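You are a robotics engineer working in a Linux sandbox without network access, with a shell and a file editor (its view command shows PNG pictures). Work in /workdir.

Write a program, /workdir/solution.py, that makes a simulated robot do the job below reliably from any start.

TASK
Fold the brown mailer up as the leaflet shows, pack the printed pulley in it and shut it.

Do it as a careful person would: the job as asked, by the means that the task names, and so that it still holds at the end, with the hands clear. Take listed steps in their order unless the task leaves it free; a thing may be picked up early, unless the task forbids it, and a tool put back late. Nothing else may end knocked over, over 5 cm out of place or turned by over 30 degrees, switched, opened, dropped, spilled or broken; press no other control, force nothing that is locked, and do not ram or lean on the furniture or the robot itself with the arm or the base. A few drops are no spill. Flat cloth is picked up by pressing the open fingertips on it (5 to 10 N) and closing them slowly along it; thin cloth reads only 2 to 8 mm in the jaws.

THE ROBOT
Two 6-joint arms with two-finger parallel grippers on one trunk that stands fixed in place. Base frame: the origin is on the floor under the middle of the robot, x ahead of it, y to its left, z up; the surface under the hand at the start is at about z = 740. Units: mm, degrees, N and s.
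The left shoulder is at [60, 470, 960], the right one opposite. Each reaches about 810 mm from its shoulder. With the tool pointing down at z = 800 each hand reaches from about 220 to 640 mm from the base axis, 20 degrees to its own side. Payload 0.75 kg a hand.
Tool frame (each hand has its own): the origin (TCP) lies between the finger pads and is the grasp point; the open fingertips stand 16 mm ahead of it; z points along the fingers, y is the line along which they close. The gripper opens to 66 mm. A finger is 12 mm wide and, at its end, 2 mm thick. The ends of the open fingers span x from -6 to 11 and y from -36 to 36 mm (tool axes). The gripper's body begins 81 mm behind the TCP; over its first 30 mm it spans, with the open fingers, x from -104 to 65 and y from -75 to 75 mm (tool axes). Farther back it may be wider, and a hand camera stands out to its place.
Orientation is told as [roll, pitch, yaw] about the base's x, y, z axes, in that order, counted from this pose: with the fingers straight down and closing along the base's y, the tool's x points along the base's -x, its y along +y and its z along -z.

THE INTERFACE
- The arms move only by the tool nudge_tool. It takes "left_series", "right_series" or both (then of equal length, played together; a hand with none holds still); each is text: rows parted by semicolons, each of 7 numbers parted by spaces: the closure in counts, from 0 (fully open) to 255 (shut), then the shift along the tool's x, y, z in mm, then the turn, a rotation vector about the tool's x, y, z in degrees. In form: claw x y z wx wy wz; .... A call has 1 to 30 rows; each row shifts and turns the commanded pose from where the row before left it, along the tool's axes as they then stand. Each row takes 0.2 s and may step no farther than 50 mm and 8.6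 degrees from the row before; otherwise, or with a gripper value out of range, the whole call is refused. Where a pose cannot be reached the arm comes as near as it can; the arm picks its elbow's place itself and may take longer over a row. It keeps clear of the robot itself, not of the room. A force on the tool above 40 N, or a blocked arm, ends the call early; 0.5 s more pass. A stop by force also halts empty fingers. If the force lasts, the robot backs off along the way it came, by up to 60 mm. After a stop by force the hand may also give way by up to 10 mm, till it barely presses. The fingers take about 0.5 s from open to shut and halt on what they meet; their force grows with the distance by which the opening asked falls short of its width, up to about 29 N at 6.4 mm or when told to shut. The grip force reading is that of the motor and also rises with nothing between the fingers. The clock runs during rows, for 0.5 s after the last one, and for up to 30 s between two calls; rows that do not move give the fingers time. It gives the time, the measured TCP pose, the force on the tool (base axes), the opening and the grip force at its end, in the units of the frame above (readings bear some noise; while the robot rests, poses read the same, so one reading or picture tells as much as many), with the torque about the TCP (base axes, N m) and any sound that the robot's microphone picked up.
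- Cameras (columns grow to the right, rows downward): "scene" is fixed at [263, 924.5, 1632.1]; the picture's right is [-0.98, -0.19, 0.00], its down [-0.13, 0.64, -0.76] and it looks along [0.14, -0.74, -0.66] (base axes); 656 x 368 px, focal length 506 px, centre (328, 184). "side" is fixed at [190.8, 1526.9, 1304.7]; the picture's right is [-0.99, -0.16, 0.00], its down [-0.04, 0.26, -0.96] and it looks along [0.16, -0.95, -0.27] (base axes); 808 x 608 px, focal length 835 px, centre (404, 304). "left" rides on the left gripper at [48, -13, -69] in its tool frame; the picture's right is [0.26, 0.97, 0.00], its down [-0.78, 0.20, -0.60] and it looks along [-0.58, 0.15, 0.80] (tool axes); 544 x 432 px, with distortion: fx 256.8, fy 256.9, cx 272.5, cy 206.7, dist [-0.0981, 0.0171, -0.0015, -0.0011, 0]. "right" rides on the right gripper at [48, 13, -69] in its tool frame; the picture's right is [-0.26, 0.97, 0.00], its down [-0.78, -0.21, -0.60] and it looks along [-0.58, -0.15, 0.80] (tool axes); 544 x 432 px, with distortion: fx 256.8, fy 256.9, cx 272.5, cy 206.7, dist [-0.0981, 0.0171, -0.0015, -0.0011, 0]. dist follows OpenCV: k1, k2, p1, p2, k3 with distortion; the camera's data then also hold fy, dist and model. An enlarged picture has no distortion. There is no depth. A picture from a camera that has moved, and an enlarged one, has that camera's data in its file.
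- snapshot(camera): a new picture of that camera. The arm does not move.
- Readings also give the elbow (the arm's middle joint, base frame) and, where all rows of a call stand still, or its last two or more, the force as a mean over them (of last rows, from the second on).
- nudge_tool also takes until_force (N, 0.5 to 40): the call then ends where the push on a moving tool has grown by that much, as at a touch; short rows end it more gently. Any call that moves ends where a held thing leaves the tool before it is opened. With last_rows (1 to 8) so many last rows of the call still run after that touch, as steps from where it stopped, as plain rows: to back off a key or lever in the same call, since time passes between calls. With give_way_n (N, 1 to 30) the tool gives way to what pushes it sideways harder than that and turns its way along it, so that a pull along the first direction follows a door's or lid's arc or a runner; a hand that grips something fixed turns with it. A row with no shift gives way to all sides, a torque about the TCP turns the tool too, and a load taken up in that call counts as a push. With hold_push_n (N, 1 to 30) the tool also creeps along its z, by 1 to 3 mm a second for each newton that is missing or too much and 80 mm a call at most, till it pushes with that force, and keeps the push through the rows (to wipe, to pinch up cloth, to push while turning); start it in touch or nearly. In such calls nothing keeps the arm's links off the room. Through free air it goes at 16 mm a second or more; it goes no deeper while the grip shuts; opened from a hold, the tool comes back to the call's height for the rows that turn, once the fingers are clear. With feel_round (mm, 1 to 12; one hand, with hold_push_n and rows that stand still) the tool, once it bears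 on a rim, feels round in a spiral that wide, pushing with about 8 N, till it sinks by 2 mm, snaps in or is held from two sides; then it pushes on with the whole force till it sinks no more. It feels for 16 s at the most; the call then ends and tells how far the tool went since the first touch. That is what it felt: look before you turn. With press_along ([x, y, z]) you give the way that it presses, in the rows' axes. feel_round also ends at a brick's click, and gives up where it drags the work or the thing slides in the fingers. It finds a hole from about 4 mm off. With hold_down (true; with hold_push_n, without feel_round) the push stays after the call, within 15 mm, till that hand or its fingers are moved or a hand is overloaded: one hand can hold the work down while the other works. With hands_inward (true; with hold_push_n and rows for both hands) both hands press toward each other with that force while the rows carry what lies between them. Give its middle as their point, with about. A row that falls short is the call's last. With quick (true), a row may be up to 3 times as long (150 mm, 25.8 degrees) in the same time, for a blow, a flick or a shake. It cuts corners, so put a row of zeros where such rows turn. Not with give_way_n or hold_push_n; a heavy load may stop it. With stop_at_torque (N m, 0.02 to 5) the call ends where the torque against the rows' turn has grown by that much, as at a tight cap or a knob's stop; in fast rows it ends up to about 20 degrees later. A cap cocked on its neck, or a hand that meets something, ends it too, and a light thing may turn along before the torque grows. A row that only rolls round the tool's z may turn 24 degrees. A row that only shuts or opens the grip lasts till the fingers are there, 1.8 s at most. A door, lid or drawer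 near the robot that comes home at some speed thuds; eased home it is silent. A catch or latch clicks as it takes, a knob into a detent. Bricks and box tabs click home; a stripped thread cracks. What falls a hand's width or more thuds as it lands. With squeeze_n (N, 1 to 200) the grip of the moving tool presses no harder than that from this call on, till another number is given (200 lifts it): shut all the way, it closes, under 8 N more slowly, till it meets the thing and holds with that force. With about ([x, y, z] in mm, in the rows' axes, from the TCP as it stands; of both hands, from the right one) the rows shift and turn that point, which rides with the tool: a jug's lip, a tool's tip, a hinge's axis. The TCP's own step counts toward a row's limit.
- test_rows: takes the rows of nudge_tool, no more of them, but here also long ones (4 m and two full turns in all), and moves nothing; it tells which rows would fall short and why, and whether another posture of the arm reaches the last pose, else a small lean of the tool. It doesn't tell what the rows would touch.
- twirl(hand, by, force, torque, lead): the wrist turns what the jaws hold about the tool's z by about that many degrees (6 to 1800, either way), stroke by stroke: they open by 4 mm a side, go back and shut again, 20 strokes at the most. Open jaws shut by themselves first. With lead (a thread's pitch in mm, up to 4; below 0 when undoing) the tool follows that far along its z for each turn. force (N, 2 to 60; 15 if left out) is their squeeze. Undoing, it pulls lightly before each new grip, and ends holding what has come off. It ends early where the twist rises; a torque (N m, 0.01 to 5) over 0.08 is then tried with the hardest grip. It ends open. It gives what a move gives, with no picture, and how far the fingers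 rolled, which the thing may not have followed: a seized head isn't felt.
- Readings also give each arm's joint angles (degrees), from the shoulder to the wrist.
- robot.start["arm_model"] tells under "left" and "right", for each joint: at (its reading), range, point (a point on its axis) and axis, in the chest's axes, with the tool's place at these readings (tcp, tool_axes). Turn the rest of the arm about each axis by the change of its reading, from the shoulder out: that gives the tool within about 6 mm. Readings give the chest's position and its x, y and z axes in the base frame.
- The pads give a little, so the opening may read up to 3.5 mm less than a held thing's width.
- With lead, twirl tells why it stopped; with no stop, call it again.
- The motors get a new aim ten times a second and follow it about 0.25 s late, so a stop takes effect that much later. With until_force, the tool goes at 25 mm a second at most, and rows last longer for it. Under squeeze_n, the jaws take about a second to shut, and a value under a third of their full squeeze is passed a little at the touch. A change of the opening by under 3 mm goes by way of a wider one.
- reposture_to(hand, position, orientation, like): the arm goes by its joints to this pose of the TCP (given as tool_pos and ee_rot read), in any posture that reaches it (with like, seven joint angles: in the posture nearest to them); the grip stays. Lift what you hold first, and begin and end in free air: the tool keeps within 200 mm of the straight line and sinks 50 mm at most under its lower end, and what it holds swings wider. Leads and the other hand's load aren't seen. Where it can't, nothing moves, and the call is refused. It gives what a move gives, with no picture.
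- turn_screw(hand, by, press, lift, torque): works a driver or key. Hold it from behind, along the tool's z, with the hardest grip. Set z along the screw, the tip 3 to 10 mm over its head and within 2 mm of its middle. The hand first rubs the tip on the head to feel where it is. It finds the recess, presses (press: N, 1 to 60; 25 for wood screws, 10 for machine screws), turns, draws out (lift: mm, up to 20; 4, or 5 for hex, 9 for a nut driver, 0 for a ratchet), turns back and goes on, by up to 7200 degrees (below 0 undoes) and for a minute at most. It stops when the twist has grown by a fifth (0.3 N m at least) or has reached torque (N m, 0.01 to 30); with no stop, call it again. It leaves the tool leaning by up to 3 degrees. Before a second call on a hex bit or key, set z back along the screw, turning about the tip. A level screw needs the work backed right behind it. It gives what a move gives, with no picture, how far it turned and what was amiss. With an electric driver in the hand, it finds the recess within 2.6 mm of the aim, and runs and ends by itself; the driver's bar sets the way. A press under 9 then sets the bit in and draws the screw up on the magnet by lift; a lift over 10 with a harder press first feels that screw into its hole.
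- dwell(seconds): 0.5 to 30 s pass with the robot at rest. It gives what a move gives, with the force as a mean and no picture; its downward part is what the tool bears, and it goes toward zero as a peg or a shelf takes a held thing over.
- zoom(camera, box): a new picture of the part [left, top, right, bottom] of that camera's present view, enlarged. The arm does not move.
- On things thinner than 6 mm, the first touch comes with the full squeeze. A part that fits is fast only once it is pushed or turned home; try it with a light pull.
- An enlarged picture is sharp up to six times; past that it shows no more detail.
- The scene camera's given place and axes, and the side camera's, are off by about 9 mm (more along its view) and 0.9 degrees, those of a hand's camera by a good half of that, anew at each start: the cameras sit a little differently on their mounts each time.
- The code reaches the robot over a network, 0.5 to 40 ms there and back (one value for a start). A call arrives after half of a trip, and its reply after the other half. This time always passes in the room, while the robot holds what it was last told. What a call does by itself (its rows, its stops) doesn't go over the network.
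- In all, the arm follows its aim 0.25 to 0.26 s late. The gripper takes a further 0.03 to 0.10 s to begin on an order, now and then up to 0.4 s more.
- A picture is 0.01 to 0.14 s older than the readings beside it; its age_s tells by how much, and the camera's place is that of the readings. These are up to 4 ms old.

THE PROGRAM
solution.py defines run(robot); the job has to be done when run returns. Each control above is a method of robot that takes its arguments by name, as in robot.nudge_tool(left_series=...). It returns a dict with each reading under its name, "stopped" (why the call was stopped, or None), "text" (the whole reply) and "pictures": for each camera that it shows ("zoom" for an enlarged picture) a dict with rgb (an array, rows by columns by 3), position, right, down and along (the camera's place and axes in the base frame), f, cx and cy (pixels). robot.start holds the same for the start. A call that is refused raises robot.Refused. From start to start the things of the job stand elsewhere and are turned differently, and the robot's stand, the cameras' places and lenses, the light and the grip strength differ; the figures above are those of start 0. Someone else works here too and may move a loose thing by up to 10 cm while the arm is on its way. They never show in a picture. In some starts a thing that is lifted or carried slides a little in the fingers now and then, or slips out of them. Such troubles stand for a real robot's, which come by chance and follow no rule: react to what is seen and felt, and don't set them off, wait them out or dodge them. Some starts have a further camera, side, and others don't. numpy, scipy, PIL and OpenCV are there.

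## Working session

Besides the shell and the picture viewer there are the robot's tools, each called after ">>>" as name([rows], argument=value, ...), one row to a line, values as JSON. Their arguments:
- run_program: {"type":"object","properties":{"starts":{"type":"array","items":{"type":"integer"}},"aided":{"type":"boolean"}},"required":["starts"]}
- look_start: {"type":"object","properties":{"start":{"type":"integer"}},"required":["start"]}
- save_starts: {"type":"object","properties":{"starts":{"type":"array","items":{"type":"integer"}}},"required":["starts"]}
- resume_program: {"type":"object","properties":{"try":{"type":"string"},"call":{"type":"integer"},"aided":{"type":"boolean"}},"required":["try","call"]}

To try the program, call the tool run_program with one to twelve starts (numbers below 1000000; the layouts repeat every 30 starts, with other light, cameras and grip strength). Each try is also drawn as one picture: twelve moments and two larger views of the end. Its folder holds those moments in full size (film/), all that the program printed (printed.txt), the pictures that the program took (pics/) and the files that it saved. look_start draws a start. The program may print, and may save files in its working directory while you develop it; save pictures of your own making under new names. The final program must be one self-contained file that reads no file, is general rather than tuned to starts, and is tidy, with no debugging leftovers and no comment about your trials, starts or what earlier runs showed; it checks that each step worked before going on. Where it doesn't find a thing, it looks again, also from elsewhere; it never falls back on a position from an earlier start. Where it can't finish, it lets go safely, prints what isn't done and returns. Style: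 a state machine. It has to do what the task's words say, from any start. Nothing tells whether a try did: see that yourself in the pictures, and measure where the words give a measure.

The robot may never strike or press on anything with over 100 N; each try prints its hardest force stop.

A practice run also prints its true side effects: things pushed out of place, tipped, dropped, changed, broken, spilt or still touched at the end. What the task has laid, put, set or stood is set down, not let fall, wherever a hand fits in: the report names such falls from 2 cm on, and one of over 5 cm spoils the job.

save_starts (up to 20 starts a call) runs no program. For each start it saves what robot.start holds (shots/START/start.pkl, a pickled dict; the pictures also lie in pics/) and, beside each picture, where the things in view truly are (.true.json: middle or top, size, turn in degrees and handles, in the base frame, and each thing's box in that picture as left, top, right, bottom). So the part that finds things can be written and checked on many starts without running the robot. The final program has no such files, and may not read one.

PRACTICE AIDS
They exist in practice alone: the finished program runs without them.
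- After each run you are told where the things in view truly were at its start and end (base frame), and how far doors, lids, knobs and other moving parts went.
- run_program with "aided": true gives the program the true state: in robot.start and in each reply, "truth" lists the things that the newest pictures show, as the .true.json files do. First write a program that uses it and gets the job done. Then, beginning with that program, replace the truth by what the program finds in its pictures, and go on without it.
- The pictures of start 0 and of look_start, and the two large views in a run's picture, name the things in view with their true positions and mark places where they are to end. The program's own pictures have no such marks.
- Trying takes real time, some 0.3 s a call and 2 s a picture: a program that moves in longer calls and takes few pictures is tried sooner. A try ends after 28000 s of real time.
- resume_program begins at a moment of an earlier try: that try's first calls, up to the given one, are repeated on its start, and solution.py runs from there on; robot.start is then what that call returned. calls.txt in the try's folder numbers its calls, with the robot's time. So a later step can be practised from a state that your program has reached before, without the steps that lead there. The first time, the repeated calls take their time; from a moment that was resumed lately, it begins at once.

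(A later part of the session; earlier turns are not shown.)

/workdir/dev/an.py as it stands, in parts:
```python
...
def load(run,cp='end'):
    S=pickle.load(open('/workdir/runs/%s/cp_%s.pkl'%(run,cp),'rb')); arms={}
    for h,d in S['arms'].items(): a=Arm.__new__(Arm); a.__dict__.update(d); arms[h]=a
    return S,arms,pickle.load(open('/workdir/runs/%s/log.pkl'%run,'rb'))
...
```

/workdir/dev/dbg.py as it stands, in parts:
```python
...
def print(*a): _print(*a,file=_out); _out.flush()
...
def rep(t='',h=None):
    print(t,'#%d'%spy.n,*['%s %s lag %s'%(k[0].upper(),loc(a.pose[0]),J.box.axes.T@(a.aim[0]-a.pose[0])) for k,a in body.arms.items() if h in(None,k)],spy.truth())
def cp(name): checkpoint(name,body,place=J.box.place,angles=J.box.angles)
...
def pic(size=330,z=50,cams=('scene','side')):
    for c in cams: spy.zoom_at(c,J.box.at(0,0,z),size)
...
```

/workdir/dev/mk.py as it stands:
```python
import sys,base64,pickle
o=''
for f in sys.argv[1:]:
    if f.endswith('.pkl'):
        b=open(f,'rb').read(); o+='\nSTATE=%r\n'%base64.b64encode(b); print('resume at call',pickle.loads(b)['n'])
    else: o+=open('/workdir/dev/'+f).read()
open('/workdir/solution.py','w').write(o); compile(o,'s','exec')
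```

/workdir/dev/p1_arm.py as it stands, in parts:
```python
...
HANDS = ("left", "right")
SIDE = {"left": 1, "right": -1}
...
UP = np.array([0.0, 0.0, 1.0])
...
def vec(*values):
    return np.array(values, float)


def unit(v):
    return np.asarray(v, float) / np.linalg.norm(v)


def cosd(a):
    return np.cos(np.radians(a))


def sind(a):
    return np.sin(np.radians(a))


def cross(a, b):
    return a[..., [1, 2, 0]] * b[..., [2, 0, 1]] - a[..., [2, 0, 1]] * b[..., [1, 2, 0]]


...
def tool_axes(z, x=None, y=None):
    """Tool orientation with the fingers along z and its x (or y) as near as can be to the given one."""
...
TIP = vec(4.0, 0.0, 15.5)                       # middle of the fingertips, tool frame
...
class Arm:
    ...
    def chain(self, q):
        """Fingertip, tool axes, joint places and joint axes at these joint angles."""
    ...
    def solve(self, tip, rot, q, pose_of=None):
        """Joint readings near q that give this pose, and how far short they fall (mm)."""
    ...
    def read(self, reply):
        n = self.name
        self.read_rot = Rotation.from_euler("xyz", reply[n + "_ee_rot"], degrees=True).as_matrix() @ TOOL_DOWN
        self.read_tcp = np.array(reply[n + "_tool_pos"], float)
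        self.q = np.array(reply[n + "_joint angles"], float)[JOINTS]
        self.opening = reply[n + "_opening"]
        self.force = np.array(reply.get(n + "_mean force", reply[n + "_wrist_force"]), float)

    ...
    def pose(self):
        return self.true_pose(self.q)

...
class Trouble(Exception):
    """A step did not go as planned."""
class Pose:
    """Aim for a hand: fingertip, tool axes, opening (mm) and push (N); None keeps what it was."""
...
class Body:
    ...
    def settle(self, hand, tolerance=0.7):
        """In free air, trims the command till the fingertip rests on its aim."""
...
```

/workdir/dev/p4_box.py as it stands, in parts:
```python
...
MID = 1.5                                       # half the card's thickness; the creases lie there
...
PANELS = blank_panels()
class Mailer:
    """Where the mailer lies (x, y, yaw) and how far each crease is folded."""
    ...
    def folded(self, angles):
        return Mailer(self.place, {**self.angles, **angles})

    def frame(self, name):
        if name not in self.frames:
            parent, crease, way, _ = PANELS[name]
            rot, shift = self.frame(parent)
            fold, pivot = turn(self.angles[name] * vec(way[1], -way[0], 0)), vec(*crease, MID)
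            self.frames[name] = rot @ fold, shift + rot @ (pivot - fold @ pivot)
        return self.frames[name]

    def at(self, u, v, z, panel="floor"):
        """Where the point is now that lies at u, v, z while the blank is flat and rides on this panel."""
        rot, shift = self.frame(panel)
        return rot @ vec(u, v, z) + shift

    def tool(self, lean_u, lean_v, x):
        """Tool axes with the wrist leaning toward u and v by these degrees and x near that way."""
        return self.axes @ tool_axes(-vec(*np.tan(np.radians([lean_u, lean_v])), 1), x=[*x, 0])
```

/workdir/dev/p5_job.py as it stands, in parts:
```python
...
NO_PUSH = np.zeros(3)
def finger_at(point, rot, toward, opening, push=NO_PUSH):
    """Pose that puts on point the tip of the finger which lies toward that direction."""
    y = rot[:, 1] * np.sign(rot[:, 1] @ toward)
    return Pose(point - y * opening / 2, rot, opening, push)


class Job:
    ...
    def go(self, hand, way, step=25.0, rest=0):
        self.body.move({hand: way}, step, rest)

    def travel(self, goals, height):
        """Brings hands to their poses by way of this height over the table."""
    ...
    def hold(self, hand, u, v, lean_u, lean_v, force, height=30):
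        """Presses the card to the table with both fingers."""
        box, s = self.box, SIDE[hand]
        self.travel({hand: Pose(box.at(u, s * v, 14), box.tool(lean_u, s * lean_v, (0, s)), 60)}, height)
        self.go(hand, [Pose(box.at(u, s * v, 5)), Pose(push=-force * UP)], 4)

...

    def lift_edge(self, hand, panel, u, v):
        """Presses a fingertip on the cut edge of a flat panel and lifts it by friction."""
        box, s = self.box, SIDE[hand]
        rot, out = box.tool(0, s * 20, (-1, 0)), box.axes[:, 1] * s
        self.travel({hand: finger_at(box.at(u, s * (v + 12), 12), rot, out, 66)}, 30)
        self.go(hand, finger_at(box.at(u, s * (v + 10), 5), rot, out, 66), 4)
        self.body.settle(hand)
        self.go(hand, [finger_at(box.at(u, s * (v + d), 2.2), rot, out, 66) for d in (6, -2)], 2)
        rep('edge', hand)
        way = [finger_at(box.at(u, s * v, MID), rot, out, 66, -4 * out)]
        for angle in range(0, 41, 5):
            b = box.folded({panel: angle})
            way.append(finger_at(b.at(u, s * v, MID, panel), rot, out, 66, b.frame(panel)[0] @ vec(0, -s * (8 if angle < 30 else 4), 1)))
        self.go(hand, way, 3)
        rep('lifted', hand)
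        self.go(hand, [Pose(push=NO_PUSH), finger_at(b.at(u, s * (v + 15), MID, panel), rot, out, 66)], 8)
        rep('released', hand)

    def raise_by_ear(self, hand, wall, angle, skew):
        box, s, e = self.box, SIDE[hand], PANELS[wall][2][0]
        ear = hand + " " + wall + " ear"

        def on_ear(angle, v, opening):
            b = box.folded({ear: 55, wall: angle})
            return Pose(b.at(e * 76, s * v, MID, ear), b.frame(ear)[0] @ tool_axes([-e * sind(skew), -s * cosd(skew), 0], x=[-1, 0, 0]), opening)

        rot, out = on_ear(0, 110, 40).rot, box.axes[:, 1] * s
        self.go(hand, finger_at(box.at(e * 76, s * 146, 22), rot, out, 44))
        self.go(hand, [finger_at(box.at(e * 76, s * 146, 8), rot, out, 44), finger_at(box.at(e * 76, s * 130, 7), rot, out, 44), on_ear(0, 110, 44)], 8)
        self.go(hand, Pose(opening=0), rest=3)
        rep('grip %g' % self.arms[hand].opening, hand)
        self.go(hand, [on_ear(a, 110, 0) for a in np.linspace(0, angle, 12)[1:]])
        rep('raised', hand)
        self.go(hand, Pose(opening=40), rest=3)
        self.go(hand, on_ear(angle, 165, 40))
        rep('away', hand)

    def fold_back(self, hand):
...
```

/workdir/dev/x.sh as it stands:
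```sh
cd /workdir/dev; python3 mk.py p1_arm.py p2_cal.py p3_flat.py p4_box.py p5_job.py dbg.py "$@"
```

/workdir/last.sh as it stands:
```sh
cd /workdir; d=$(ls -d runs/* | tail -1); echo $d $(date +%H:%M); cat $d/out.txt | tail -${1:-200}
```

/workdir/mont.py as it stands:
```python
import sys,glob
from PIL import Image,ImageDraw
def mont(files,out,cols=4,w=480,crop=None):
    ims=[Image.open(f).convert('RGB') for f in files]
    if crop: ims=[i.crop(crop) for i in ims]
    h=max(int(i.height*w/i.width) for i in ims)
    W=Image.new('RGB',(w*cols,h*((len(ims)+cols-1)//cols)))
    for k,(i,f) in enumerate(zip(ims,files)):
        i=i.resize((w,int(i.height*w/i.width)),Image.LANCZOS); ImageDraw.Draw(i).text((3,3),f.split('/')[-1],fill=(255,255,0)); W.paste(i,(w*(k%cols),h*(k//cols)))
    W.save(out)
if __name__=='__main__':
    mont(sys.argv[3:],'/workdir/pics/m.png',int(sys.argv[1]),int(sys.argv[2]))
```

>>> resume_program(try="018_start1", call=27, aided=true)

```text
start 1: the program ran to its end; ended at 59 s after 30 calls; force stops 0; side effects: po box is still touched; po box right back ear is still touched; picture: runs/019_start1/film.png
truly, at the start (base frame, mm): brown mailer middle [393.0, 18.0, 741.0], turned -96.0 degrees; printed pulley middle [562.0, 301.0, 756.0], turned 72.0 degrees; brown mailer inside top [397.0, 17.0, 743.0], turned -96.0 degrees; brown mailer right front ear middle [304.0, -83.0, 741.0], turned to -0.0 degrees (shut 90.0, open 0.0); brown mailer right outer wall middle [382.0, -97.0, 741.0], turned to -0.0 degrees (shut 90.0, open 0.0); brown mailer right wall top middle [379.0, -127.0, 741.0], turned to 0.0 degrees (shut 90.0, open 0.0); brown mailer right inner wall middle [376.0, -156.0, 741.0], turned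 to 0.0 degrees (shut 90.0, open 0.0); brown mailer front wall middle [313.0, 25.0, 741.0], turned to 0.0 degrees (shut 90.0, open 0.0); brown mailer right back ear middle [461.0, -98.0, 741.0], turned to 0.0 degrees (shut 90.0, open 0.0); brown mailer back wall middle [473.0, 10.0, 741.0], turned to -0.0 degrees (shut 90.0, open 0.0); brown mailer left inner wall middle [410.0, 191.0, 741.0], turned to 0.0 degrees (shut 90.0, open 0.0); brown mailer left wall top middle [407.0, 162.0, 741.0], turned to 0.0 degrees (shut 90.0, open 0.0); brown mailer left front ear middle [325.0, 133.0, 741.0], turned to -0.0 degrees (shut 90.0, open 0.0); brown mailer left outer wall middle [404.0, 132.0, 741.0], turned to -0.0 degrees (shut 90.0, open 0.0); brown mailer right lid wing middle [543.0, -94.0, 741.0], turned to 0.0 degrees (shut 90.0, open 0.0); brown mailer lid middle [552.0, 2.0, 741.0], turned to -0.0 degrees (shut 90.0, open 0.0)
truly, at the end (base frame, mm): brown mailer middle [375.0, -4.0, 741.0], turned -93.0 degrees; printed pulley middle [562.0, 301.0, 756.0], turned 72.0 degrees; brown mailer right back ear middle [449.0, -110.0, 757.0], turned to 42.1 degrees (shut 90.0, open 0.0); brown mailer back wall middle [455.0, -8.0, 741.0], turned to 0.0 degrees (shut 90.0, open 0.0); brown mailer front wall middle [294.0, 0.0, 742.0], turned to 0.1 degrees (shut 90.0, open 0.0); brown mailer right outer wall middle [369.0, -118.0, 741.0], turned to 0.0 degrees (shut 90.0, open 0.0); brown mailer left outer wall middle [380.0, 111.0, 741.0], turned to 0.0 degrees (shut 90.0, open 0.0); brown mailer right lid wing middle [530.0, -108.0, 742.0], turned to 0.0 degrees (shut 90.0, open 0.0); brown mailer right wall top middle [367.0, -148.0, 742.0], turned to -0.0 degrees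 (shut 90.0, open 0.0); brown mailer left back ear middle [459.0, 101.0, 742.0], turned to 0.0 degrees (shut 90.0, open 0.0); brown mailer right inner wall middle [366.0, -178.0, 742.0], turned to -0.0 degrees (shut 90.0, open 0.0); brown mailer left wall top middle [382.0, 141.0, 742.0], turned to -0.0 degrees (shut 90.0, open 0.0); brown mailer left front ear middle [301.0, 109.0, 742.0], turned to 0.0 degrees (shut 90.0, open 0.0); brown mailer lid middle [534.0, -11.0, 742.0], turned to 0.0 degrees (shut 90.0, open 0.0); brown mailer right front ear middle [290.0, -108.0, 742.0], turned to 0.0 degrees (shut 90.0, open 0.0); brown mailer left inner wall middle [383.0, 170.0, 742.0], turned to -0.0 degrees (shut 90.0, open 0.0)
truly, parts that move: brown mailer right front ear turns from 90 (shut) to 0 (open) degrees: -0 at the start, -0 to -0 on the way, 0 at the end; brown mailer right outer wall turns from 90 (shut) to 0 (open) degrees: -0 at the start, -0 to -0 on the way, 0 at the end; brown mailer right wall top turns from 90 (shut) to 0 (open) degrees: 0 at the start, 0 to 0 on the way, -0 at the end; brown mailer right inner wall turns from 90 (shut) to 0 (open) degrees: 0 at the start, 0 to 0 on the way, -0 at the end; brown mailer front wall turns from 90 (shut) to 0 (open) degrees: 0 at the start, 0 to 0.1 on the way, 0.1 at the end; brown mailer right back ear turns from 90 (shut) to 0 (open) degrees: 0 at the start, 0 to 42.1 on the way, 42.1 at the end; brown mailer back wall turns from 90 (shut) to 0 (open) degrees: -0 at the start, -0 to -0 on the way, 0 at the end; brown mailer left inner wall turns from 90 (shut) to 0 (open) degrees: 0 at the start, 0 to 0 on the way, -0 at the end
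```

```bash
cd /workdir; sh last.sh; python3 mont.py 4 400 $(ls runs/019_start1/pics/*zoom*.png | tail -8)
```

```text
runs/019_start1 15:40
hold #29 L [11.5  9.9  5.6] lag [-1.5  0.1 -0.6] R [  -0.9 -119.2  101. ] lag [-0.2  2.4 -1. ] box [374, -4, 741] -3 t0 
[ 0.1  0.4 -0.2 -0.2  0.1  0.1]
edge [  76.5 -134.9    1.8] a 0.0 r 49.9 o 0.28 felt [-0.1  0.2 -4.9] [-4.8 -4.   0.6] dq [ 0.1 -0.  -0.1 -0.2 -0.   0.5] slack [ 1.  1. -1. -1.  1.  1.] [-2.2  1.5 16. ]
4N [  77.2 -135.     1.2] a -0.0 r 50.0 o -0.28 felt [-0.8  3.2  2.7] [ 2.9 -2.4  2.2] dq [-0.1 -0.1  0.2  0.4  0.2  0. ] slack [-1.  -0.4  1.   1.  -1.  -1. ] [-2.1  2.4 15.9]
0 [  76.7 -134.8    1.2] a 0.0 r 49.8 o -0.26 felt [-1.3  6.6  4.6] [ 2.4 -9.1  1.3] dq [-0.2 -0.   0.   0.4  0.4  0.3] slack [-1.  -0.4  1.   1.  -1.  -1. ] [-4.   3.  16.9]
4 [  76.  -134.6    2.8] a 1.2 r 49.6 o 0.29 felt [-1.8  6.   6.5] [ 4.9 -6.6 -3.8] dq [-0.3 -0.3  0.   0.5  0.6 -0. ] slack [-0.9 -1.   0.8 -1.   1.   1. ] [-3.2  2.8 16.2]
8 [  73.4 -134.1    4.4] a 2.9 r 49.2 o 0.37 felt [-1.2  6.1  6.3] [ 2.1 -8.8 -3.8] dq [-0.5 -0.4 -0.1  0.5  0.4 -0.1] slack [-0.5 -1.  -0.2 -1.   1.   1. ] [-2.1  2.3 16.9]
12 [  74.5 -133.6    8.6] a 8.2 r 49.1 o 0.08 felt [-1.4  6.1  6.5] [  0.9 -10.1  -3.1] dq [-0.4 -0.4  0.   0.5  0.4  0. ] slack [ 0.2 -1.  -1.  -1.   1.   1. ] [-4.4  5.8 16.8]
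16 [  74.5 -133.    11.9] a 12.1 r 49.1 o 0.15 felt [-2.   5.4  7.7] [  2.6 -10.   -1.2] dq [-0.5 -0.3 -0.2  0.6  0.6 -0.1] slack [ 1. -1. -1. -1.  1.  1.] [-4.4  5.4 16.9]
20 [  74.6 -131.7   15. ] a 15.9 r 48.6 o 0.15 felt [-2.6  4.6  6.5] [  1.7 -12.2  -1.8] dq [-0.5 -0.3 -0.3  0.5  0.9  0.1] slack [ 1. -1. -1. -1.  1.  1.] [-4.2  4.5 17.6]
24 [  75.1 -130.8   19.5] a 20.9 r 49.2 o 0.45 felt [-2.   5.3  8.6] [  0.6 -11.6  -0.4] dq [-0.4 -0.2 -0.1  0.8  0.6 -0.2] slack [ 1. -1. -1. -1.  1.  1.] [-3.6  4.2 16.6]
28 [  74.1 -129.1   22.5] a 25.5 r 48.9 o -0.06 felt [-2.3  4.6  7.3] [  1.  -11.6   0. ] dq [-0.5 -0.1 -0.4  0.7  0.7  0. ] slack [ 1. -1. -1. -1.  1.  1.] [-3.5  5.4 16.7]
32 [  74.8 -125.8   28.6] a 32.8 r 49.0 o 0.61 felt [-1.2  5.5  5.1] [ -1.  -11.1   4.1] dq [-0.5  0.   0.   0.7  0.3 -0.2] slack [ 1. -1. -1. -1.  1.  1.] [-4.3  5.  16.6]
36 [  74.3 -123.6   31.1] a 36.9 r 48.7 o 0.51 felt [-0.6  5.7  3.6] [ -0.7 -10.6   3.4] dq [-0.6 -0.1  0.2  0.7  0.1 -0.1] slack [ 1. -1. -1. -1.  1.  1.] [-4.8  3.7 16.1]
40 [  75.  -120.5   35.6] a 42.1 r 49.2 o 1.53 felt [-1.2  4.8  1.7] [ -0.3 -10.    3.8] dq [-0.6  0.1  0.1  0.5  0.3 -0. ] slack [ 1. -1. -1. -1.  1.  1.] [-4.   4.5 16.8]
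CHECKPOINT end 57
```

View /workdir/pics/m.png

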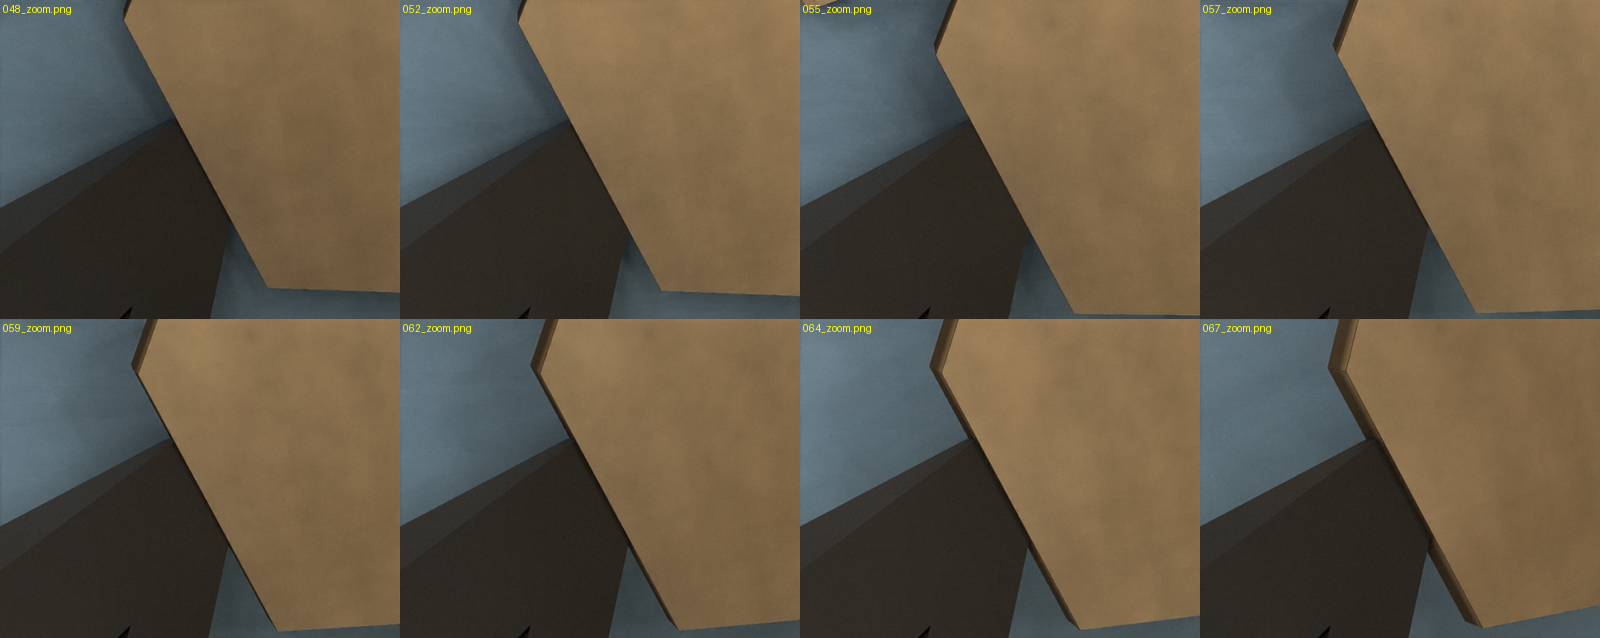

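```bash
cd /workdir/dev; python3 - <<'E'
s=open('p5_job.py').read()
s=s.replace("vec(0, -s * (8 if angle < 30 else 4), 1)))\n        self.go(hand, way, 3)","vec(0, -s * np.interp(angle, (0, 5, 25, 40), (8, 11, 11, 6)), 1)))\n        self.go(hand, way, 1.5)")
open('p5_job.py','w').write(s)
E
cat > e.py <<'E'
def exp():
    J.hold('left',10,10,0,40,15); rep('hold')
    J.lift_edge('right','right back ear',76,136)
    J.raise_by_ear('right','back',55,0); cp('backup')
    J.fold_back('right'); pic(400,80)
E
sh x.sh e.py ../runs/018_start1/cp_placed.pkl
```

```text
resume at call 27
```

>>> resume_program(try="018_start1", call=27, aided=true)

```text
start 1: the program ran to its end; ended at 82 s after 28 calls; force stops 0; side effects: po box left inner is still touched; picture: runs/020_start1/film.png
truly, at the start (base frame, mm): brown mailer middle [393.0, 18.0, 741.0], turned -96.0 degrees; printed pulley middle [562.0, 301.0, 756.0], turned 72.0 degrees; brown mailer inside top [397.0, 17.0, 743.0], turned -96.0 degrees; brown mailer right front ear middle [304.0, -83.0, 741.0], turned to -0.0 degrees (shut 90.0, open 0.0); brown mailer right outer wall middle [382.0, -97.0, 741.0], turned to -0.0 degrees (shut 90.0, open 0.0); brown mailer right wall top middle [379.0, -127.0, 741.0], turned to 0.0 degrees (shut 90.0, open 0.0); brown mailer right inner wall middle [376.0, -156.0, 741.0], turned to 0.0 degrees (shut 90.0, open 0.0); brown mailer front wall middle [313.0, 25.0, 741.0], turned to 0.0 degrees (shut 90.0, open 0.0); brown mailer right back ear middle [461.0, -98.0, 741.0], turned to 0.0 degrees (shut 90.0, open 0.0); brown mailer back wall middle [473.0, 10.0, 741.0], turned to -0.0 degrees (shut 90.0, open 0.0); brown mailer left inner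 wall middle [410.0, 191.0, 741.0], turned to 0.0 degrees (shut 90.0, open 0.0); brown mailer left wall top middle [407.0, 162.0, 741.0], turned to 0.0 degrees (shut 90.0, open 0.0); brown mailer left front ear middle [325.0, 133.0, 741.0], turned to -0.0 degrees (shut 90.0, open 0.0); brown mailer left outer wall middle [404.0, 132.0, 741.0], turned to -0.0 degrees (shut 90.0, open 0.0); brown mailer right lid wing middle [543.0, -94.0, 741.0], turned to 0.0 degrees (shut 90.0, open 0.0); brown mailer lid middle [552.0, 2.0, 741.0], turned to -0.0 degrees (shut 90.0, open 0.0)
truly, at the end (base frame, mm): brown mailer middle [376.0, -3.0, 742.0], turned -92.0 degrees; printed pulley middle [562.0, 301.0, 756.0], turned 72.0 degrees; brown mailer inside top [380.0, -3.0, 743.0], turned -92.0 degrees; brown mailer left inner wall middle [383.0, 171.0, 741.0], turned to 0.2 degrees (shut 90.0, open 0.0); brown mailer left wall top middle [382.0, 141.0, 741.0], turned to -0.1 degrees (shut 90.0, open 0.0); brown mailer left outer wall middle [380.0, 112.0, 741.0], turned to -0.0 degrees (shut 90.0, open 0.0); brown mailer left back ear middle [459.0, 102.0, 742.0], turned to 0.0 degrees (shut 90.0, open 0.0); brown mailer left front ear middle [301.0, 108.0, 742.0], turned to 0.0 degrees (shut 90.0, open 0.0); brown mailer right back ear middle [451.0, -115.0, 743.0], turned to 3.0 degrees (shut 90.0, open 0.0); brown mailer right lid wing middle [532.0, -106.0, 742.0], turned to 0.0 degrees (shut 90.0, open 0.0); brown mailer right inner wall middle [369.0, -177.0, 742.0], turned to -0.0 degrees (shut 90.0, open 0.0); brown mailer right wall top middle [370.0, -148.0, 742.0], turned to -0.0 degrees (shut 90.0, open 0.0); brown mailer right outer wall middle [371.0,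 -118.0, 742.0], turned to 0.0 degrees (shut 90.0, open 0.0); brown mailer left lid wing middle [540.0, 86.0, 742.0], turned to 0.0 degrees (shut 90.0, open 0.0); brown mailer back wall middle [456.0, -7.0, 742.0], turned to 0.0 degrees (shut 90.0, open 0.0); brown mailer front wall middle [296.0, 0.0, 742.0], turned to 0.1 degrees (shut 90.0, open 0.0)
truly, parts that move: brown mailer right front ear turns from 90 (shut) to 0 (open) degrees: -0 at the start, -0 to -0 on the way, 0 at the end; brown mailer right outer wall turns from 90 (shut) to 0 (open) degrees: -0 at the start, -0 to -0 on the way, 0 at the end; brown mailer right wall top turns from 90 (shut) to 0 (open) degrees: 0 at the start, 0 to 0 on the way, -0 at the end; brown mailer right inner wall turns from 90 (shut) to 0 (open) degrees: 0 at the start, 0 to 0 on the way, -0 at the end; brown mailer front wall turns from 90 (shut) to 0 (open) degrees: 0 at the start, 0 to 0.1 on the way, 0.1 at the end; brown mailer right back ear turns from 90 (shut) to 0 (open) degrees: 0 at the start, 0 to 3 on the way, 3 at the end; brown mailer back wall turns from 90 (shut) to 0 (open) degrees: -0 at the start, -0 to 0.2 on the way, 0 at the end; brown mailer left inner wall turns from 90 (shut) to 0 (open) degrees: 0 at the start, 0 to 0.2 on the way, 0.2 at the end
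```

```bash
cd /workdir; cat > last.sh <<'E'
cd /workdir; d=$(ls -d runs/* | tail -1); echo $d $(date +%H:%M); cat $d/out.txt | tail -${1:-200}
z=$(ls $d/pics/*zoom*.png 2>/dev/null | tail -${2:-2}); [ -n "$z" ] && python3 mont.py ${3:-2} ${4:-600} $z
E
sh last.sh
```

```text
runs/020_start1 15:42
hold #29 L [12.  10.1  5.6] lag [-2.  -0.1 -0.6] R [  -0.9 -119.2  101. ] lag [-0.2  2.4 -1. ] box [374, -4, 741] -3 t0 
edge #36 R [  76.3 -104.1   13.7] lag [-0.3  1.1 -0.2] box [374, -4, 741] -3 t0 
lifted #37 R [ 55.3 -72.3  43.4] lag [ 20.7 -20.7   2.2] box [375, -3, 741] -2 t0 rbe=3
released #38 R [  75.9 -105.2   53.7] lag [0.1 0.7 1.5] box [375, -3, 741] -2 t0 rbe=3
grip 0 #41 R [ 76.3 -99.1  22.6] lag [-0.3 -0.2 -0.6] box [375, -3, 741] -2 t0 rbe=3
raised #42 R [ -4.  -66.3  29.6] lag [ 53.9 -33.    1.5] box [375, -3, 741] -2 t0 rbe=3
away #44 R [-47.3 -95.7  54.4] lag [ 60.3 -35.1   2.5] box [376, -3, 741] -2 t0 rbe=3
CHECKPOINT backup 44
50 #49 R [ 130.7 -107.9   78.9] lag [ 0.5 -0.1  2.7] box [376, -3, 742] -2 t0 rbe=3
90 #50 R [  61.7 -108.1  111.1] lag [-0.   0.1  1.2] box [376, -3, 742] -2 t0 rbe=3
130 #51 R [ -10.8 -109.2   89.9] lag [-0.5  1.2  1.3] box [376, -3, 742] -2 t0 rbe=3
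170 #52 R [ -53.9 -108.9   27.6] lag [0.3 0.9 0.6] box [376, -3, 742] -2 t0 rbe=3
rel #53 R [ 116.4 -171.9   92. ] lag [-0.3  1.9  1.7] box [376, -3, 742] -2 t0 rbe=3
CHECKPOINT end 55
```

```bash
cd /workdir/dev; cat > dry.py <<'E'
import pickle,sys,inspect
from scipy.spatial import cKDTree
for f in ('p1_arm','p2_cal','p4_box','p5_job'): exec(compile(open('/workdir/dev/%s.py'%f).read(),f,'exec'))
np.set_printoptions(suppress=True,linewidth=200,precision=0)
START=pickle.load(open('/workdir/shots/1/start.pkl','rb'))
def rep(*a): pass
def cp(*a): pass
def pic(*a,**k): pass
def sync(): pass
def boxpts(x,y,s,d=10):
    g=[np.linspace(a,b,max(2,int((b-a)/d)+1)) for a,b in (x,y,s)]; P=np.stack(np.meshgrid(*g,indexing='ij'),-1); m=np.ones(P.shape[:3],bool); m[1:-1,1:-1,1:-1]=False
    P=P[m]; P[:,2]=15.5-P[:,2]; return P
PARTS={'rail':boxpts((-30,20),(-75,75),(97,125)),'cam':boxpts((20,65),(-22,22),(82,105)),'body':boxpts((-28,28),(-32,32),(97,225)),'mount':boxpts((-104,-20),(-25,25),(105,170))}
def fingers(o):
    P=[]
    for s in list(range(0,30,3))+list(range(30,98,8)):
        f=min(s/70,1)
        for x in np.linspace(-1-25*f,9+14*f,3 if s<20 else 5):
            for y in (7*f,2+29*f):
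                for k in(-1,1): P.append((x,k*(o/2+y),15.5-s))
    return np.array(P)
def handpts(a):
    tip,R=a.pose; o=66*(1-a.claw/255); F=fingers(o); d={'tip':F[F[:,2]>5],'finger':F[F[:,2]<=5],**PARTS}
    d={k:(P-TIP)@R.T+tip for k,P in d.items()}
    pts=a.chain(a.q)[2]; ax=unit(pts[4]-pts[2]); e1=unit(cross(ax,UP)); e2=cross(ax,e1)
    d['arm']=np.array([pts[4]-ax*t+28*(e1*cosd(w)+e2*sind(w)) for t in range(-20,200,20) for w in range(0,360,45)])
    return np.vstack(list(d.values())),np.concatenate([[k]*len(P) for k,P in d.items()])
def panel_dist(box,name,P):
    R,t=box.frame(name); L=(P-t)@R; poly=np.array(PANELS[name][3],float); A=poly; B=np.roll(poly,-1,0); D=B-A
    w=L[:,None,:2]-A; f=np.clip((w*D).sum(2)/(D*D).sum(1),0,1); d=np.linalg.norm(w-f[...,None]*D,axis=2).min(1)
    ins=(((A[:,1]>L[:,1:2])!=(B[:,1]>L[:,1:2]))&(w[...,0]<w[...,1]*D[:,0]/np.where(D[:,1]==0,1,D[:,1]))).sum(1)%2==1
    return np.hypot(np.where(ins,0,d),np.maximum(abs(L[:,2]-MID)-MID,0))
class Dry(Body):
    def __init__(s):
        s.start=START; super().__init__(s); s.queue={h:[] for h in HANDS}; s.worst={}; s.rows=0; s.calls=0; s.job=None; s.skip=()
        for h,a in s.arms.items():
            def wrap(a=a,f=a.row_to):
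                def g(tip,rot,claw,push):
                    r=f(tip,rot,claw,push); s.queue[a.name].append((a.aim_q.copy(),tip,claw)); return r
                return g
            a.row_to=wrap()
    def take(s,r): s.reply=r
    def dwell(s,**k): return {'stopped':None}
    def note(s,key,val,info):
        if key not in s.worst or val<s.worst[key][0]: s.worst[key]=(val,info)
    def nudge_tool(s,**k):
        fr=[f for f in inspect.stack(0) if f.filename=='p5_job' and f.function not in('go',)]; where='%s:%d'%(fr[0].function,fr[0].lineno) if fr else '-'
        if fr and fr[0].function=='travel' and len(fr)>1: where='tr@%s:%d'%(fr[1].function,fr[1].lineno)
        s.calls+=1
        for i in range(max(map(len,s.queue.values()))):
            s.rows+=1
            for h,Q in s.queue.items():
                if i<len(Q):
                    a=s.arms[h]; q,tip,a.claw=Q[i]; s.note('speed',-abs(q-a.q).max(),(h[0],where)); a.q=q; a.opening=max(2.2,66*(1-a.claw/255))
                    s.note('miss',-np.linalg.norm(a.pose[0]-tip),(h[0],where)); s.note('q5',abs(q[4]),(h[0],where))
                    m=np.minimum(q-a.limits[:,0],a.limits[:,1]-q); s.note('limit',m.min(),(h[0],int(m.argmin())+1,where))
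            H={h:handpts(a) for h,a in s.arms.items()}
            d,j=cKDTree(H['left'][0]).query(H['right'][0]); i0=d.argmin(); s.note('hands',d[i0],(H['left'][1][j[i0]],H['right'][1][i0],where))
            for h,(P,N) in H.items():
                far=(N!='tip')&(N!='finger'); z=np.where(far,P[:,2]-740,99); s.note('table',z.min(),(h[0],N[z.argmin()],where))
                d=np.hypot(np.maximum(P[:,0]-180,0),np.maximum(abs(P[:,2]-803)-30,0)); s.note('stand',d.min(),(h[0],N[d.argmin()],where))
                d=np.where(abs(P[:,1])<260,(625+(P[:,2]-740)*.5-P[:,0])*.9,999); s.note('leaflet',d.min(),(h[0],N[d.argmin()],where))
                for n in PANELS:
                    if n in s.skip or abs(s.job.box.frame(n)[0][2,2])>.999 and s.job.box.frame(n)[1][2]<741: continue
                    d=panel_dist(s.job.box,n,P); s.note(h[0].upper()+'>'+n,d.min(),(N[d.argmin()],where))
        s.queue={h:[] for h in HANDS}
        return {'stopped':None}
    def report(s,title):
        lim=dict(speed=-22,miss=-1,q5=14,limit=6,hands=25,table=12,stand=24,leaflet=10)
        print('==',title,'rows',s.rows,'|','; '.join('%s %.0f %s'%(k,v,' '.join(map(str,i))) for k,(v,i) in s.worst.items() if v<lim.get(k,5))); s.worst={}; s.rows=0
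def new(place,**ang):
    b=Dry(); J=Job(b,Mailer(place).folded({k.replace('_',' '):v for k,v in ang.items()})); b.job=J
    J.travel({h:Pose(J.box.at(0,s*170,120),J.box.tool(0,s*20,(-1,0)),66) for h,s in SIDE.items()},230); b.worst={}; b.rows=0
    return b,J
E
cat > t.py <<'E'
from dry import *
b,J=new((370,-10,0))
print(b.arms['left'].limits.T, b.arms['right'].limits.T)
a=b.arms['right']
for place in ((370,-10,0),(300,-10,0),(350,-100,-20)):
  box=Mailer(place)
  for e_,skew in ((55,0),(55,25),(70,0),(70,20),(80,20),(90,20),(35,0),(35,-20),(25,0)):
    o=[];q=a.zero.copy()
    for w in range(0,71,10):
        bb=box.folded({'right back ear':e_,'back':w}); R=bb.frame('right back ear')[0]@tool_axes([-sind(skew),cosd(skew),0],x=[-1,0,0]); t=bb.at(76,-110,MID,'right back ear')
        q,m=a.solve(t,R,q); o.append('%d/%d%s'%(q[3],q[4],'!' if m>1 else ''))
    print(place,e_,skew,' '.join(o))
E
python3 t.py
```

```text
[[-175. -104.    2. -175. -105. -175.]
 [ 175.   70.  178.  175.  126.  175.]] [[-175. -104.    2. -175. -105. -175.]
 [ 175.   70.  178.  175.  126.  175.]]
(370, -10, 0) 55 0 52/38 62/26 87/17 137/15 170/24 175/37! 175/52! 175/67!
(370, -10, 0) 55 25 42/74 42/62 42/50 45/37 52/24 77/12 153/11 175/23!
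(370, -10, 0) 70 0 23/44 18/30 5/16 -55/7 -119/16 -130/30 -134/45 -135/59!
(370, -10, 0) 70 20 28/73 25/59 21/46 16/32 2/18 -48/9 -110/16 -125/30
(370, -10, 0) 80 20 19/82 14/67 8/53 0/41 -16/30 -45/23 -78/26 -99/35
(370, -10, 0) 90 20 12/96 6/78 0/64 -9/52 -22/43 -41/38 -63/38 -80/44
(370, -10, 0) 35 0 86/48 96/44 110/42 124/43 136/48 146/55 153/63 158/72
(370, -10, 0) 35 -20 129/39 143/44 153/52 160/61 165/71 168/81 169/90 168/98
(370, -10, 0) 25 0 95/57 102/55 110/55 118/56 126/59 132/63 138/68 142/74
(300, -10, 0) 55 0 63/30 80/20 120/15 165/19 175/31! 175/46! 175/61! 175/76!
(300, -10, 0) 55 25 47/64 47/53 49/41 54/29 68/17 121/9 175/16! 175/31!
(300, -10, 0) 70 0 26/35 18/22 -9/10 -91/10 -117/23 -123/37 -125/51! -124/64!
(300, -10, 0) 70 20 31/62 28/50 24/37 15/24 -10/13 -79/12 -110/23 -118/36
(300, -10, 0) 80 20 21/69 16/57 9/45 -2/34 -24/26 -55/24 -81/30 -95/41
(300, -10, 0) 90 20 13/79 7/67 0/56 -11/47 -26/40 -45/38 -64/41 -77/48
(300, -10, 0) 35 0 99/46 111/44 125/44 138/48 149/54 158/62 164/72 169/81
(300, -10, 0) 35 -20 144/44 156/51 164/60 171/70 175/80! 175/90! 175/100! 175/108!
(300, -10, 0) 25 0 106/57 113/57 121/58 129/60 136/65 142/70 147/76 150/83
(350, -100, -20) 55 0 88/24 119/17 162/19 175/29! 175/43! 175/59! 175/73! 175/86!
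(350, -100, -20) 55 25 56/53 58/42 64/31 76/20 112/11 175/13! 175/27! 175/43!
(350, -100, -20) 70 0 31/24 14/12 -61/8 -102/18 -110/31 -111/44! -110/57! -108/69!
(350, -100, -20) 70 20 37/49 34/38 28/26 10/15 -48/10 -92/18 -104/31 -106/44
(350, -100, -20) 80 20 25/56 19/45 9/35 -8/27 -35/24 -62/28 -78/37 -86/47
(350, -100, -20) 90 20 16/65 9/55 0/47 -13/41 -30/38 -48/40 -61/46 -70/54
(350, -100, -20) 35 0 118/48 131/49 144/52 155/59 166/67 174/76 175/86! 175/96!
(350, -100, -20) 35 -20 162/55 172/64 175/74! 175/85! 175/95! 175/106! 175/115! 175/122!
(350, -100, -20) 25 0 120/62 128/64 136/67 143/71 150/77 156/84 161/92 165/99
```

```bash
cd /workdir/dev; python3 - <<'E'
s=open('p5_job.py').read()
a=s.index("    def lift_edge"); b=s.index("    def raise_by_ear")
s=s[:a]+'''    def lift_edge(self, hand, panel, u, v):
        """Presses a fingertip on the cut edge of a flat panel and lifts it by friction."""
        box, s, arm = self.box, SIDE[hand], self.arms[hand]
        rot, out = box.tool(0, s * 20, (-1, 0)), box.axes[:, 1] * s

        def on_edge(angle, force, shift):
            b = box.folded({panel: angle})
            return finger_at(b.at(u, s * v, MID, panel) + shift, rot, out, 66, force * b.frame(panel)[0] @ vec(0, -s, 0.15))

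        for attempt in range(3):
            self.travel({hand: on_edge(0, 0, 12 * out + 10 * UP)}, 30)
            self.go(hand, on_edge(0, 0, 10 * out + 3.5 * UP), 4)
            self.body.settle(hand)
            self.go(hand, [on_edge(0, 0, d * out + 0.4 * UP) for d in (6, -2)], 2)
            self.go(hand, [on_edge(0, 4, -out), on_edge(0, 8, -out)])
            shift = arm.pose[0] - on_edge(0, 0, 0).tip
            rep('edge %s' % (box.axes.T @ shift), hand)
            for angle in (0, 6, 12, 18, 24, 30, 38):
                if np.linalg.norm((arm.pose[0] - arm.aim[0])[:2]) > 9:
                    break
                self.go(hand, on_edge(angle, 8, shift), 2)
                rep(angle, hand)
            held = np.linalg.norm((arm.pose[0] - arm.aim[0])[:2]) < 9
            self.go(hand, [Pose(push=NO_PUSH), on_edge(angle, 0, 14 * out + 8 * UP)], 8)
            rep('released', hand)
            if held or angle > 30:
                return
        raise Trouble("the %s did not come up" % panel)

'''+s[b:]
s=s.replace("def raise_by_ear(self, hand, wall, angle, skew):","def raise_by_ear(self, hand, wall, angle, skew, bend):").replace("{ear: 55, wall","{ear: bend, wall")
s=s.replace("""        rep('grip %g' % self.arms[hand].opening, hand)
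""","""        rep('grip %g' % self.arms[hand].opening, hand)
        if not 1 < self.arms[hand].opening < 6:
            raise Trouble("the %s is not in the grip" % ear)
""")
open('p5_job.py','w').write(s)
E
cat > t.py <<'E'
from dry import *
for place in ((370,-10,0),(300,-10,0),(350,-100,-15)):
    b,J=new(place); print(place)
    J.hold('left',10,10,0,40,15); b.report('hold')
    J.lift_edge('right','right back ear',76,136); b.report('lift')
    J.raise_by_ear('right','back',45,27,55); b.report('raise')
    J.fold_back('right'); b.report('fold')
E
python3 t.py
cat > e.py <<'E'
def exp():
    J.hold('left',10,10,0,40,15); rep('hold')
    J.lift_edge('right','right back ear',76,136)
    J.raise_by_ear('right','back',45,27,55); cp('backup')
    J.fold_back('right'); pic(400,80)
E
sh x.sh e.py ../runs/018_start1/cp_placed.pkl
```

```text
(370, -10, 0)
== hold rows 22 | 
== lift rows 44 | 
== raise rows 34 | 
== fold rows 61 | 
(300, -10, 0)
== hold rows 22 | 
== lift rows 44 | 
== raise rows 34 | q5 14 r raise_by_ear:97
== fold rows 61 | stand 5 r cam fold_back:111
(350, -100, -15)
== hold rows 22 | 
== lift rows 44 | 
== raise rows 34 | q5 11 r raise_by_ear:97
== fold rows 61 | q5 14 r fold_back:108; stand 10 r cam fold_back:111
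resume at call 27
```

>>> resume_program(try="018_start1", call=27, aided=true)

```text
start 1: the program ran to its end; ended at 85 s after 35 calls; force stops 0; side effects: po box left inner is still touched; picture: runs/021_start1/film.png
truly, at the start (base frame, mm): brown mailer middle [393.0, 18.0, 741.0], turned -96.0 degrees; printed pulley middle [562.0, 301.0, 756.0], turned 72.0 degrees; brown mailer inside top [397.0, 17.0, 743.0], turned -96.0 degrees; brown mailer right front ear middle [304.0, -83.0, 741.0], turned to -0.0 degrees (shut 90.0, open 0.0); brown mailer right outer wall middle [382.0, -97.0, 741.0], turned to -0.0 degrees (shut 90.0, open 0.0); brown mailer right wall top middle [379.0, -127.0, 741.0], turned to 0.0 degrees (shut 90.0, open 0.0); brown mailer right inner wall middle [376.0, -156.0, 741.0], turned to 0.0 degrees (shut 90.0, open 0.0); brown mailer front wall middle [313.0, 25.0, 741.0], turned to 0.0 degrees (shut 90.0, open 0.0); brown mailer right back ear middle [461.0, -98.0, 741.0], turned to 0.0 degrees (shut 90.0, open 0.0); brown mailer back wall middle [473.0, 10.0, 741.0], turned to -0.0 degrees (shut 90.0, open 0.0); brown mailer left inner wall middle [410.0, 191.0, 741.0], turned to 0.0 degrees (shut 90.0, open 0.0); brown mailer left wall top middle [407.0, 162.0, 741.0], turned to 0.0 degrees (shut 90.0, open 0.0); brown mailer left front ear middle [325.0, 133.0, 741.0], turned to -0.0 degrees (shut 90.0, open 0.0); brown mailer left outer wall middle [404.0, 132.0, 741.0], turned to -0.0 degrees (shut 90.0, open 0.0); brown mailer right lid wing middle [543.0, -94.0, 741.0], turned to 0.0 degrees (shut 90.0, open 0.0); brown mailer lid middle [552.0, 2.0, 741.0], turned to -0.0 degrees (shut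 90.0, open 0.0)
truly, at the end (base frame, mm): brown mailer middle [377.0, -4.0, 742.0], turned -92.0 degrees; printed pulley middle [562.0, 301.0, 756.0], turned 72.0 degrees; brown mailer inside top [381.0, -4.0, 743.0], turned -92.0 degrees; brown mailer left inner wall middle [384.0, 170.0, 741.0], turned to 0.5 degrees (shut 90.0, open 0.0); brown mailer left wall top middle [383.0, 141.0, 741.0], turned to -0.4 degrees (shut 90.0, open 0.0); brown mailer left outer wall middle [382.0, 111.0, 742.0], turned to -0.0 degrees (shut 90.0, open 0.0); brown mailer left back ear middle [460.0, 101.0, 747.0], turned to 0.2 degrees (shut 90.0, open 0.0); brown mailer left front ear middle [302.0, 108.0, 742.0], turned to 1.3 degrees (shut 90.0, open 0.0); brown mailer right back ear middle [449.0, -112.0, 758.0], turned to 27.6 degrees (shut 90.0, open 0.0); brown mailer right lid wing middle [530.0, -106.0, 766.0], turned to 1.1 degrees (shut 90.0, open 0.0); brown mailer right inner wall middle [370.0, -178.0, 742.0], turned to -0.1 degrees (shut 90.0, open 0.0); brown mailer right wall top middle [371.0, -148.0, 742.0], turned to -0.1 degrees (shut 90.0, open 0.0); brown mailer right outer wall middle [372.0, -119.0, 742.0], turned to 0.1 degrees (shut 90.0, open 0.0); brown mailer left lid wing middle [538.0, 86.0, 766.0], turned to 0.0 degrees (shut 90.0, open 0.0); brown mailer back wall middle [457.0, -7.0, 748.0], turned to 13.4 degrees (shut 90.0, open 0.0); brown mailer front wall middle [297.0, 0.0, 742.0], turned to 0.1 degrees (shut 90.0, open 0.0)
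truly, parts that move: brown mailer right front ear turns from 90 (shut) to 0 (open) degrees: -0 at the start, -0 to -0 on the way, 0 at the end; brown mailer right outer wall turns from 90 (shut) to 0 (open) degrees: -0 at the start, -0 to 0.1 on the way, 0.1 at the end; brown mailer right wall top turns from 90 (shut) to 0 (open) degrees: 0 at the start, -0.1 to 0 on the way, -0.1 at the end; brown mailer right inner wall turns from 90 (shut) to 0 (open) degrees: 0 at the start, -0.1 to 0 on the way, -0.1 at the end; brown mailer front wall turns from 90 (shut) to 0 (open) degrees: 0 at the start, 0 to 0.2 on the way, 0.1 at the end; brown mailer right back ear turns from 90 (shut) to 0 (open) degrees: 0 at the start, 0 to 55 on the way, 27.6 at the end; brown mailer back wall turns from 90 (shut) to 0 (open) degrees: -0 at the start, -0 to 41.6 on the way, 13.4 at the end; brown mailer left inner wall turns from 90 (shut) to 0 (open) degrees: 0 at the start, 0 to 0.5 on the way, 0.5 at the end
```

```bash
sh /workdir/last.sh
```

```text
runs/021_start1 15:47
hold #29 L [11.5  9.9  5.6] lag [-1.5  0.1 -0.6] R [  -0.9 -119.2  101. ] lag [-0.2  2.4 -1. ] box [374, -4, 741] -3 t0 
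edge [-0.1  1.7  0.5] #37 R [  75.9 -103.3   13.3] lag [ 0.1 -0.7 -0.5] box [374, -4, 741] -3 t0 
0 #38 R [  76.5 -102.8   13.7] lag [-0.7 -0.5 -0.4] box [375, -3, 741] -3 t0 rbe=1.8
6 #39 R [  76.2 -101.9   15.2] lag [-0.3 -1.1  3.5] box [375, -3, 741] -3 t0 rbe=3.3
12 #40 R [  76.2 -101.6   19.5] lag [-0.4 -0.6  4.4] box [375, -3, 741] -3 t0 rbe=8.5
18 #41 R [  77.  -100.5   26.2] lag [-1.1 -0.3  2.9] box [375, -3, 741] -3 t0 rbe=15.7
24 #42 R [ 76.6 -98.3  31.9] lag [-0.7 -0.6  2.1] box [375, -3, 741] -3 t0 rbe=22.8
30 #43 R [ 76.5 -94.6  39.1] lag [-0.6 -1.8 -0.3] box [375, -3, 741] -3 t0 rbe=32.1
38 #44 R [ 76.5 -87.7  48. ] lag [-0.6 -4.7 -3.3] box [375, -3, 741] -3 t0 rbe=45
released #45 R [  74.3 -108.1   49.3] lag [ 1.7 -0.1  2.9] box [375, -3, 741] -3 t0 rbe=18.9
grip 2.2 #48 R [ 77.  -99.9  23.9] lag [-1.   0.6 -1.9] box [375, -3, 741] -3 t0 rbe=53.4
raised #49 R [  56.2 -100.    32.1] lag [-1.1  0.7 -0.7] box [375, -3, 741] -3 t0 B=41.6 rbe=55
away #51 R [  24.7 -131.9   61.1] lag [-1.4  1.   2.1] box [375, -3, 741] -3 t0 B=12.9 rbe=27.8
CHECKPOINT backup 51
50 #56 R [ 129.7 -108.1   78.1] lag [1.4 0.1 3.5] box [377, -4, 742] -2 t0 B=13.4 lfe=1.3 rbe=27.6 li=0.5 rw=1.1
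90 #57 R [  60.8 -108.5  108.9] lag [0.9 0.5 3.4] box [377, -4, 742] -2 t0 B=13.4 lfe=1.3 rbe=27.6 li=0.5 rw=1.1
130 #58 R [ -12.1 -108.7   88.8] lag [0.8 0.7 2.4] box [377, -4, 742] -2 t0 B=13.4 lfe=1.3 rbe=27.6 li=0.5
170 #59 R [ -55.1 -110.3   26.3] lag [1.4 2.3 1.8] box [377, -4, 742] -2 t0 B=13.4 lfe=1.3 rbe=27.6 li=0.5
rel #60 R [ 116.8 -171.4   91.5] lag [-0.7  1.4  2.2] box [377, -4, 742] -2 t0 B=13.4 lfe=1.3 rbe=27.6 li=0.5 rw=1.1
CHECKPOINT end 62
```

```bash
cd /workdir; for r in 006_start9 007_start9 008_start9; do echo $r; grep -o "box .*" runs/$r/out.txt | grep "li=" | cut -d't' -f2- | cut -c3- | uniq | tr '\n' '|' | cut -c1-1500; echo; done
```

```text
006_start9
lo=1.1 lt=2.4 li=2.3|lo=5.9 lt=7.8 li=7.3|lo=10.1 lt=13.9 li=13.3|lo=0.7 lt=0.8 li=-1.1|

007_start9
lo=0.9 lt=1 li=0.8|lt=10.5 li=11.1|lt=12.2 li=36.1|lt=9.5 li=63.6|lo=1.3 lt=10.3 li=82.1|lo=4 lt=10.1 li=94.6|li=61.8|li=50.4|lt=-1.3 li=37.7|lt=-1.2 li=37.7|

008_start9
lt=1.3 li=60.7|lt=0.5 li=28.1|lo=10.1 lt=8.9 li=53.7|lo=0.9 lt=1.3 li=28.7|lo=9.5 lt=8.8 li=53.4|lo=0.9 lt=1.3 li=28.7|lo=26.2 lt=6.8 li=41.8|lo=9.2 lt=1.4 li=28.7|lo=26.7 lt=5.9 li=38.3|lo=11.1 lt=1.4 li=28.7|lo=18.6 lt=8 li=45.3|lo=11.5 lt=1.4 li=28.7|lo=6.4 lt=10.1 li=55.3 ro=0.8|lo=11.6 lt=1.4 li=28.8 ro=0.7|lo=11.6 lt=1.4 li=28.7 ro=0.7|lo=1.7 lt=10.8 li=60.3 ro=0.7|lo=1.9 lt=10.8 li=60.1 ro=0.7|lo=11.4 lt=1.4 li=32 ro=0.7|
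```

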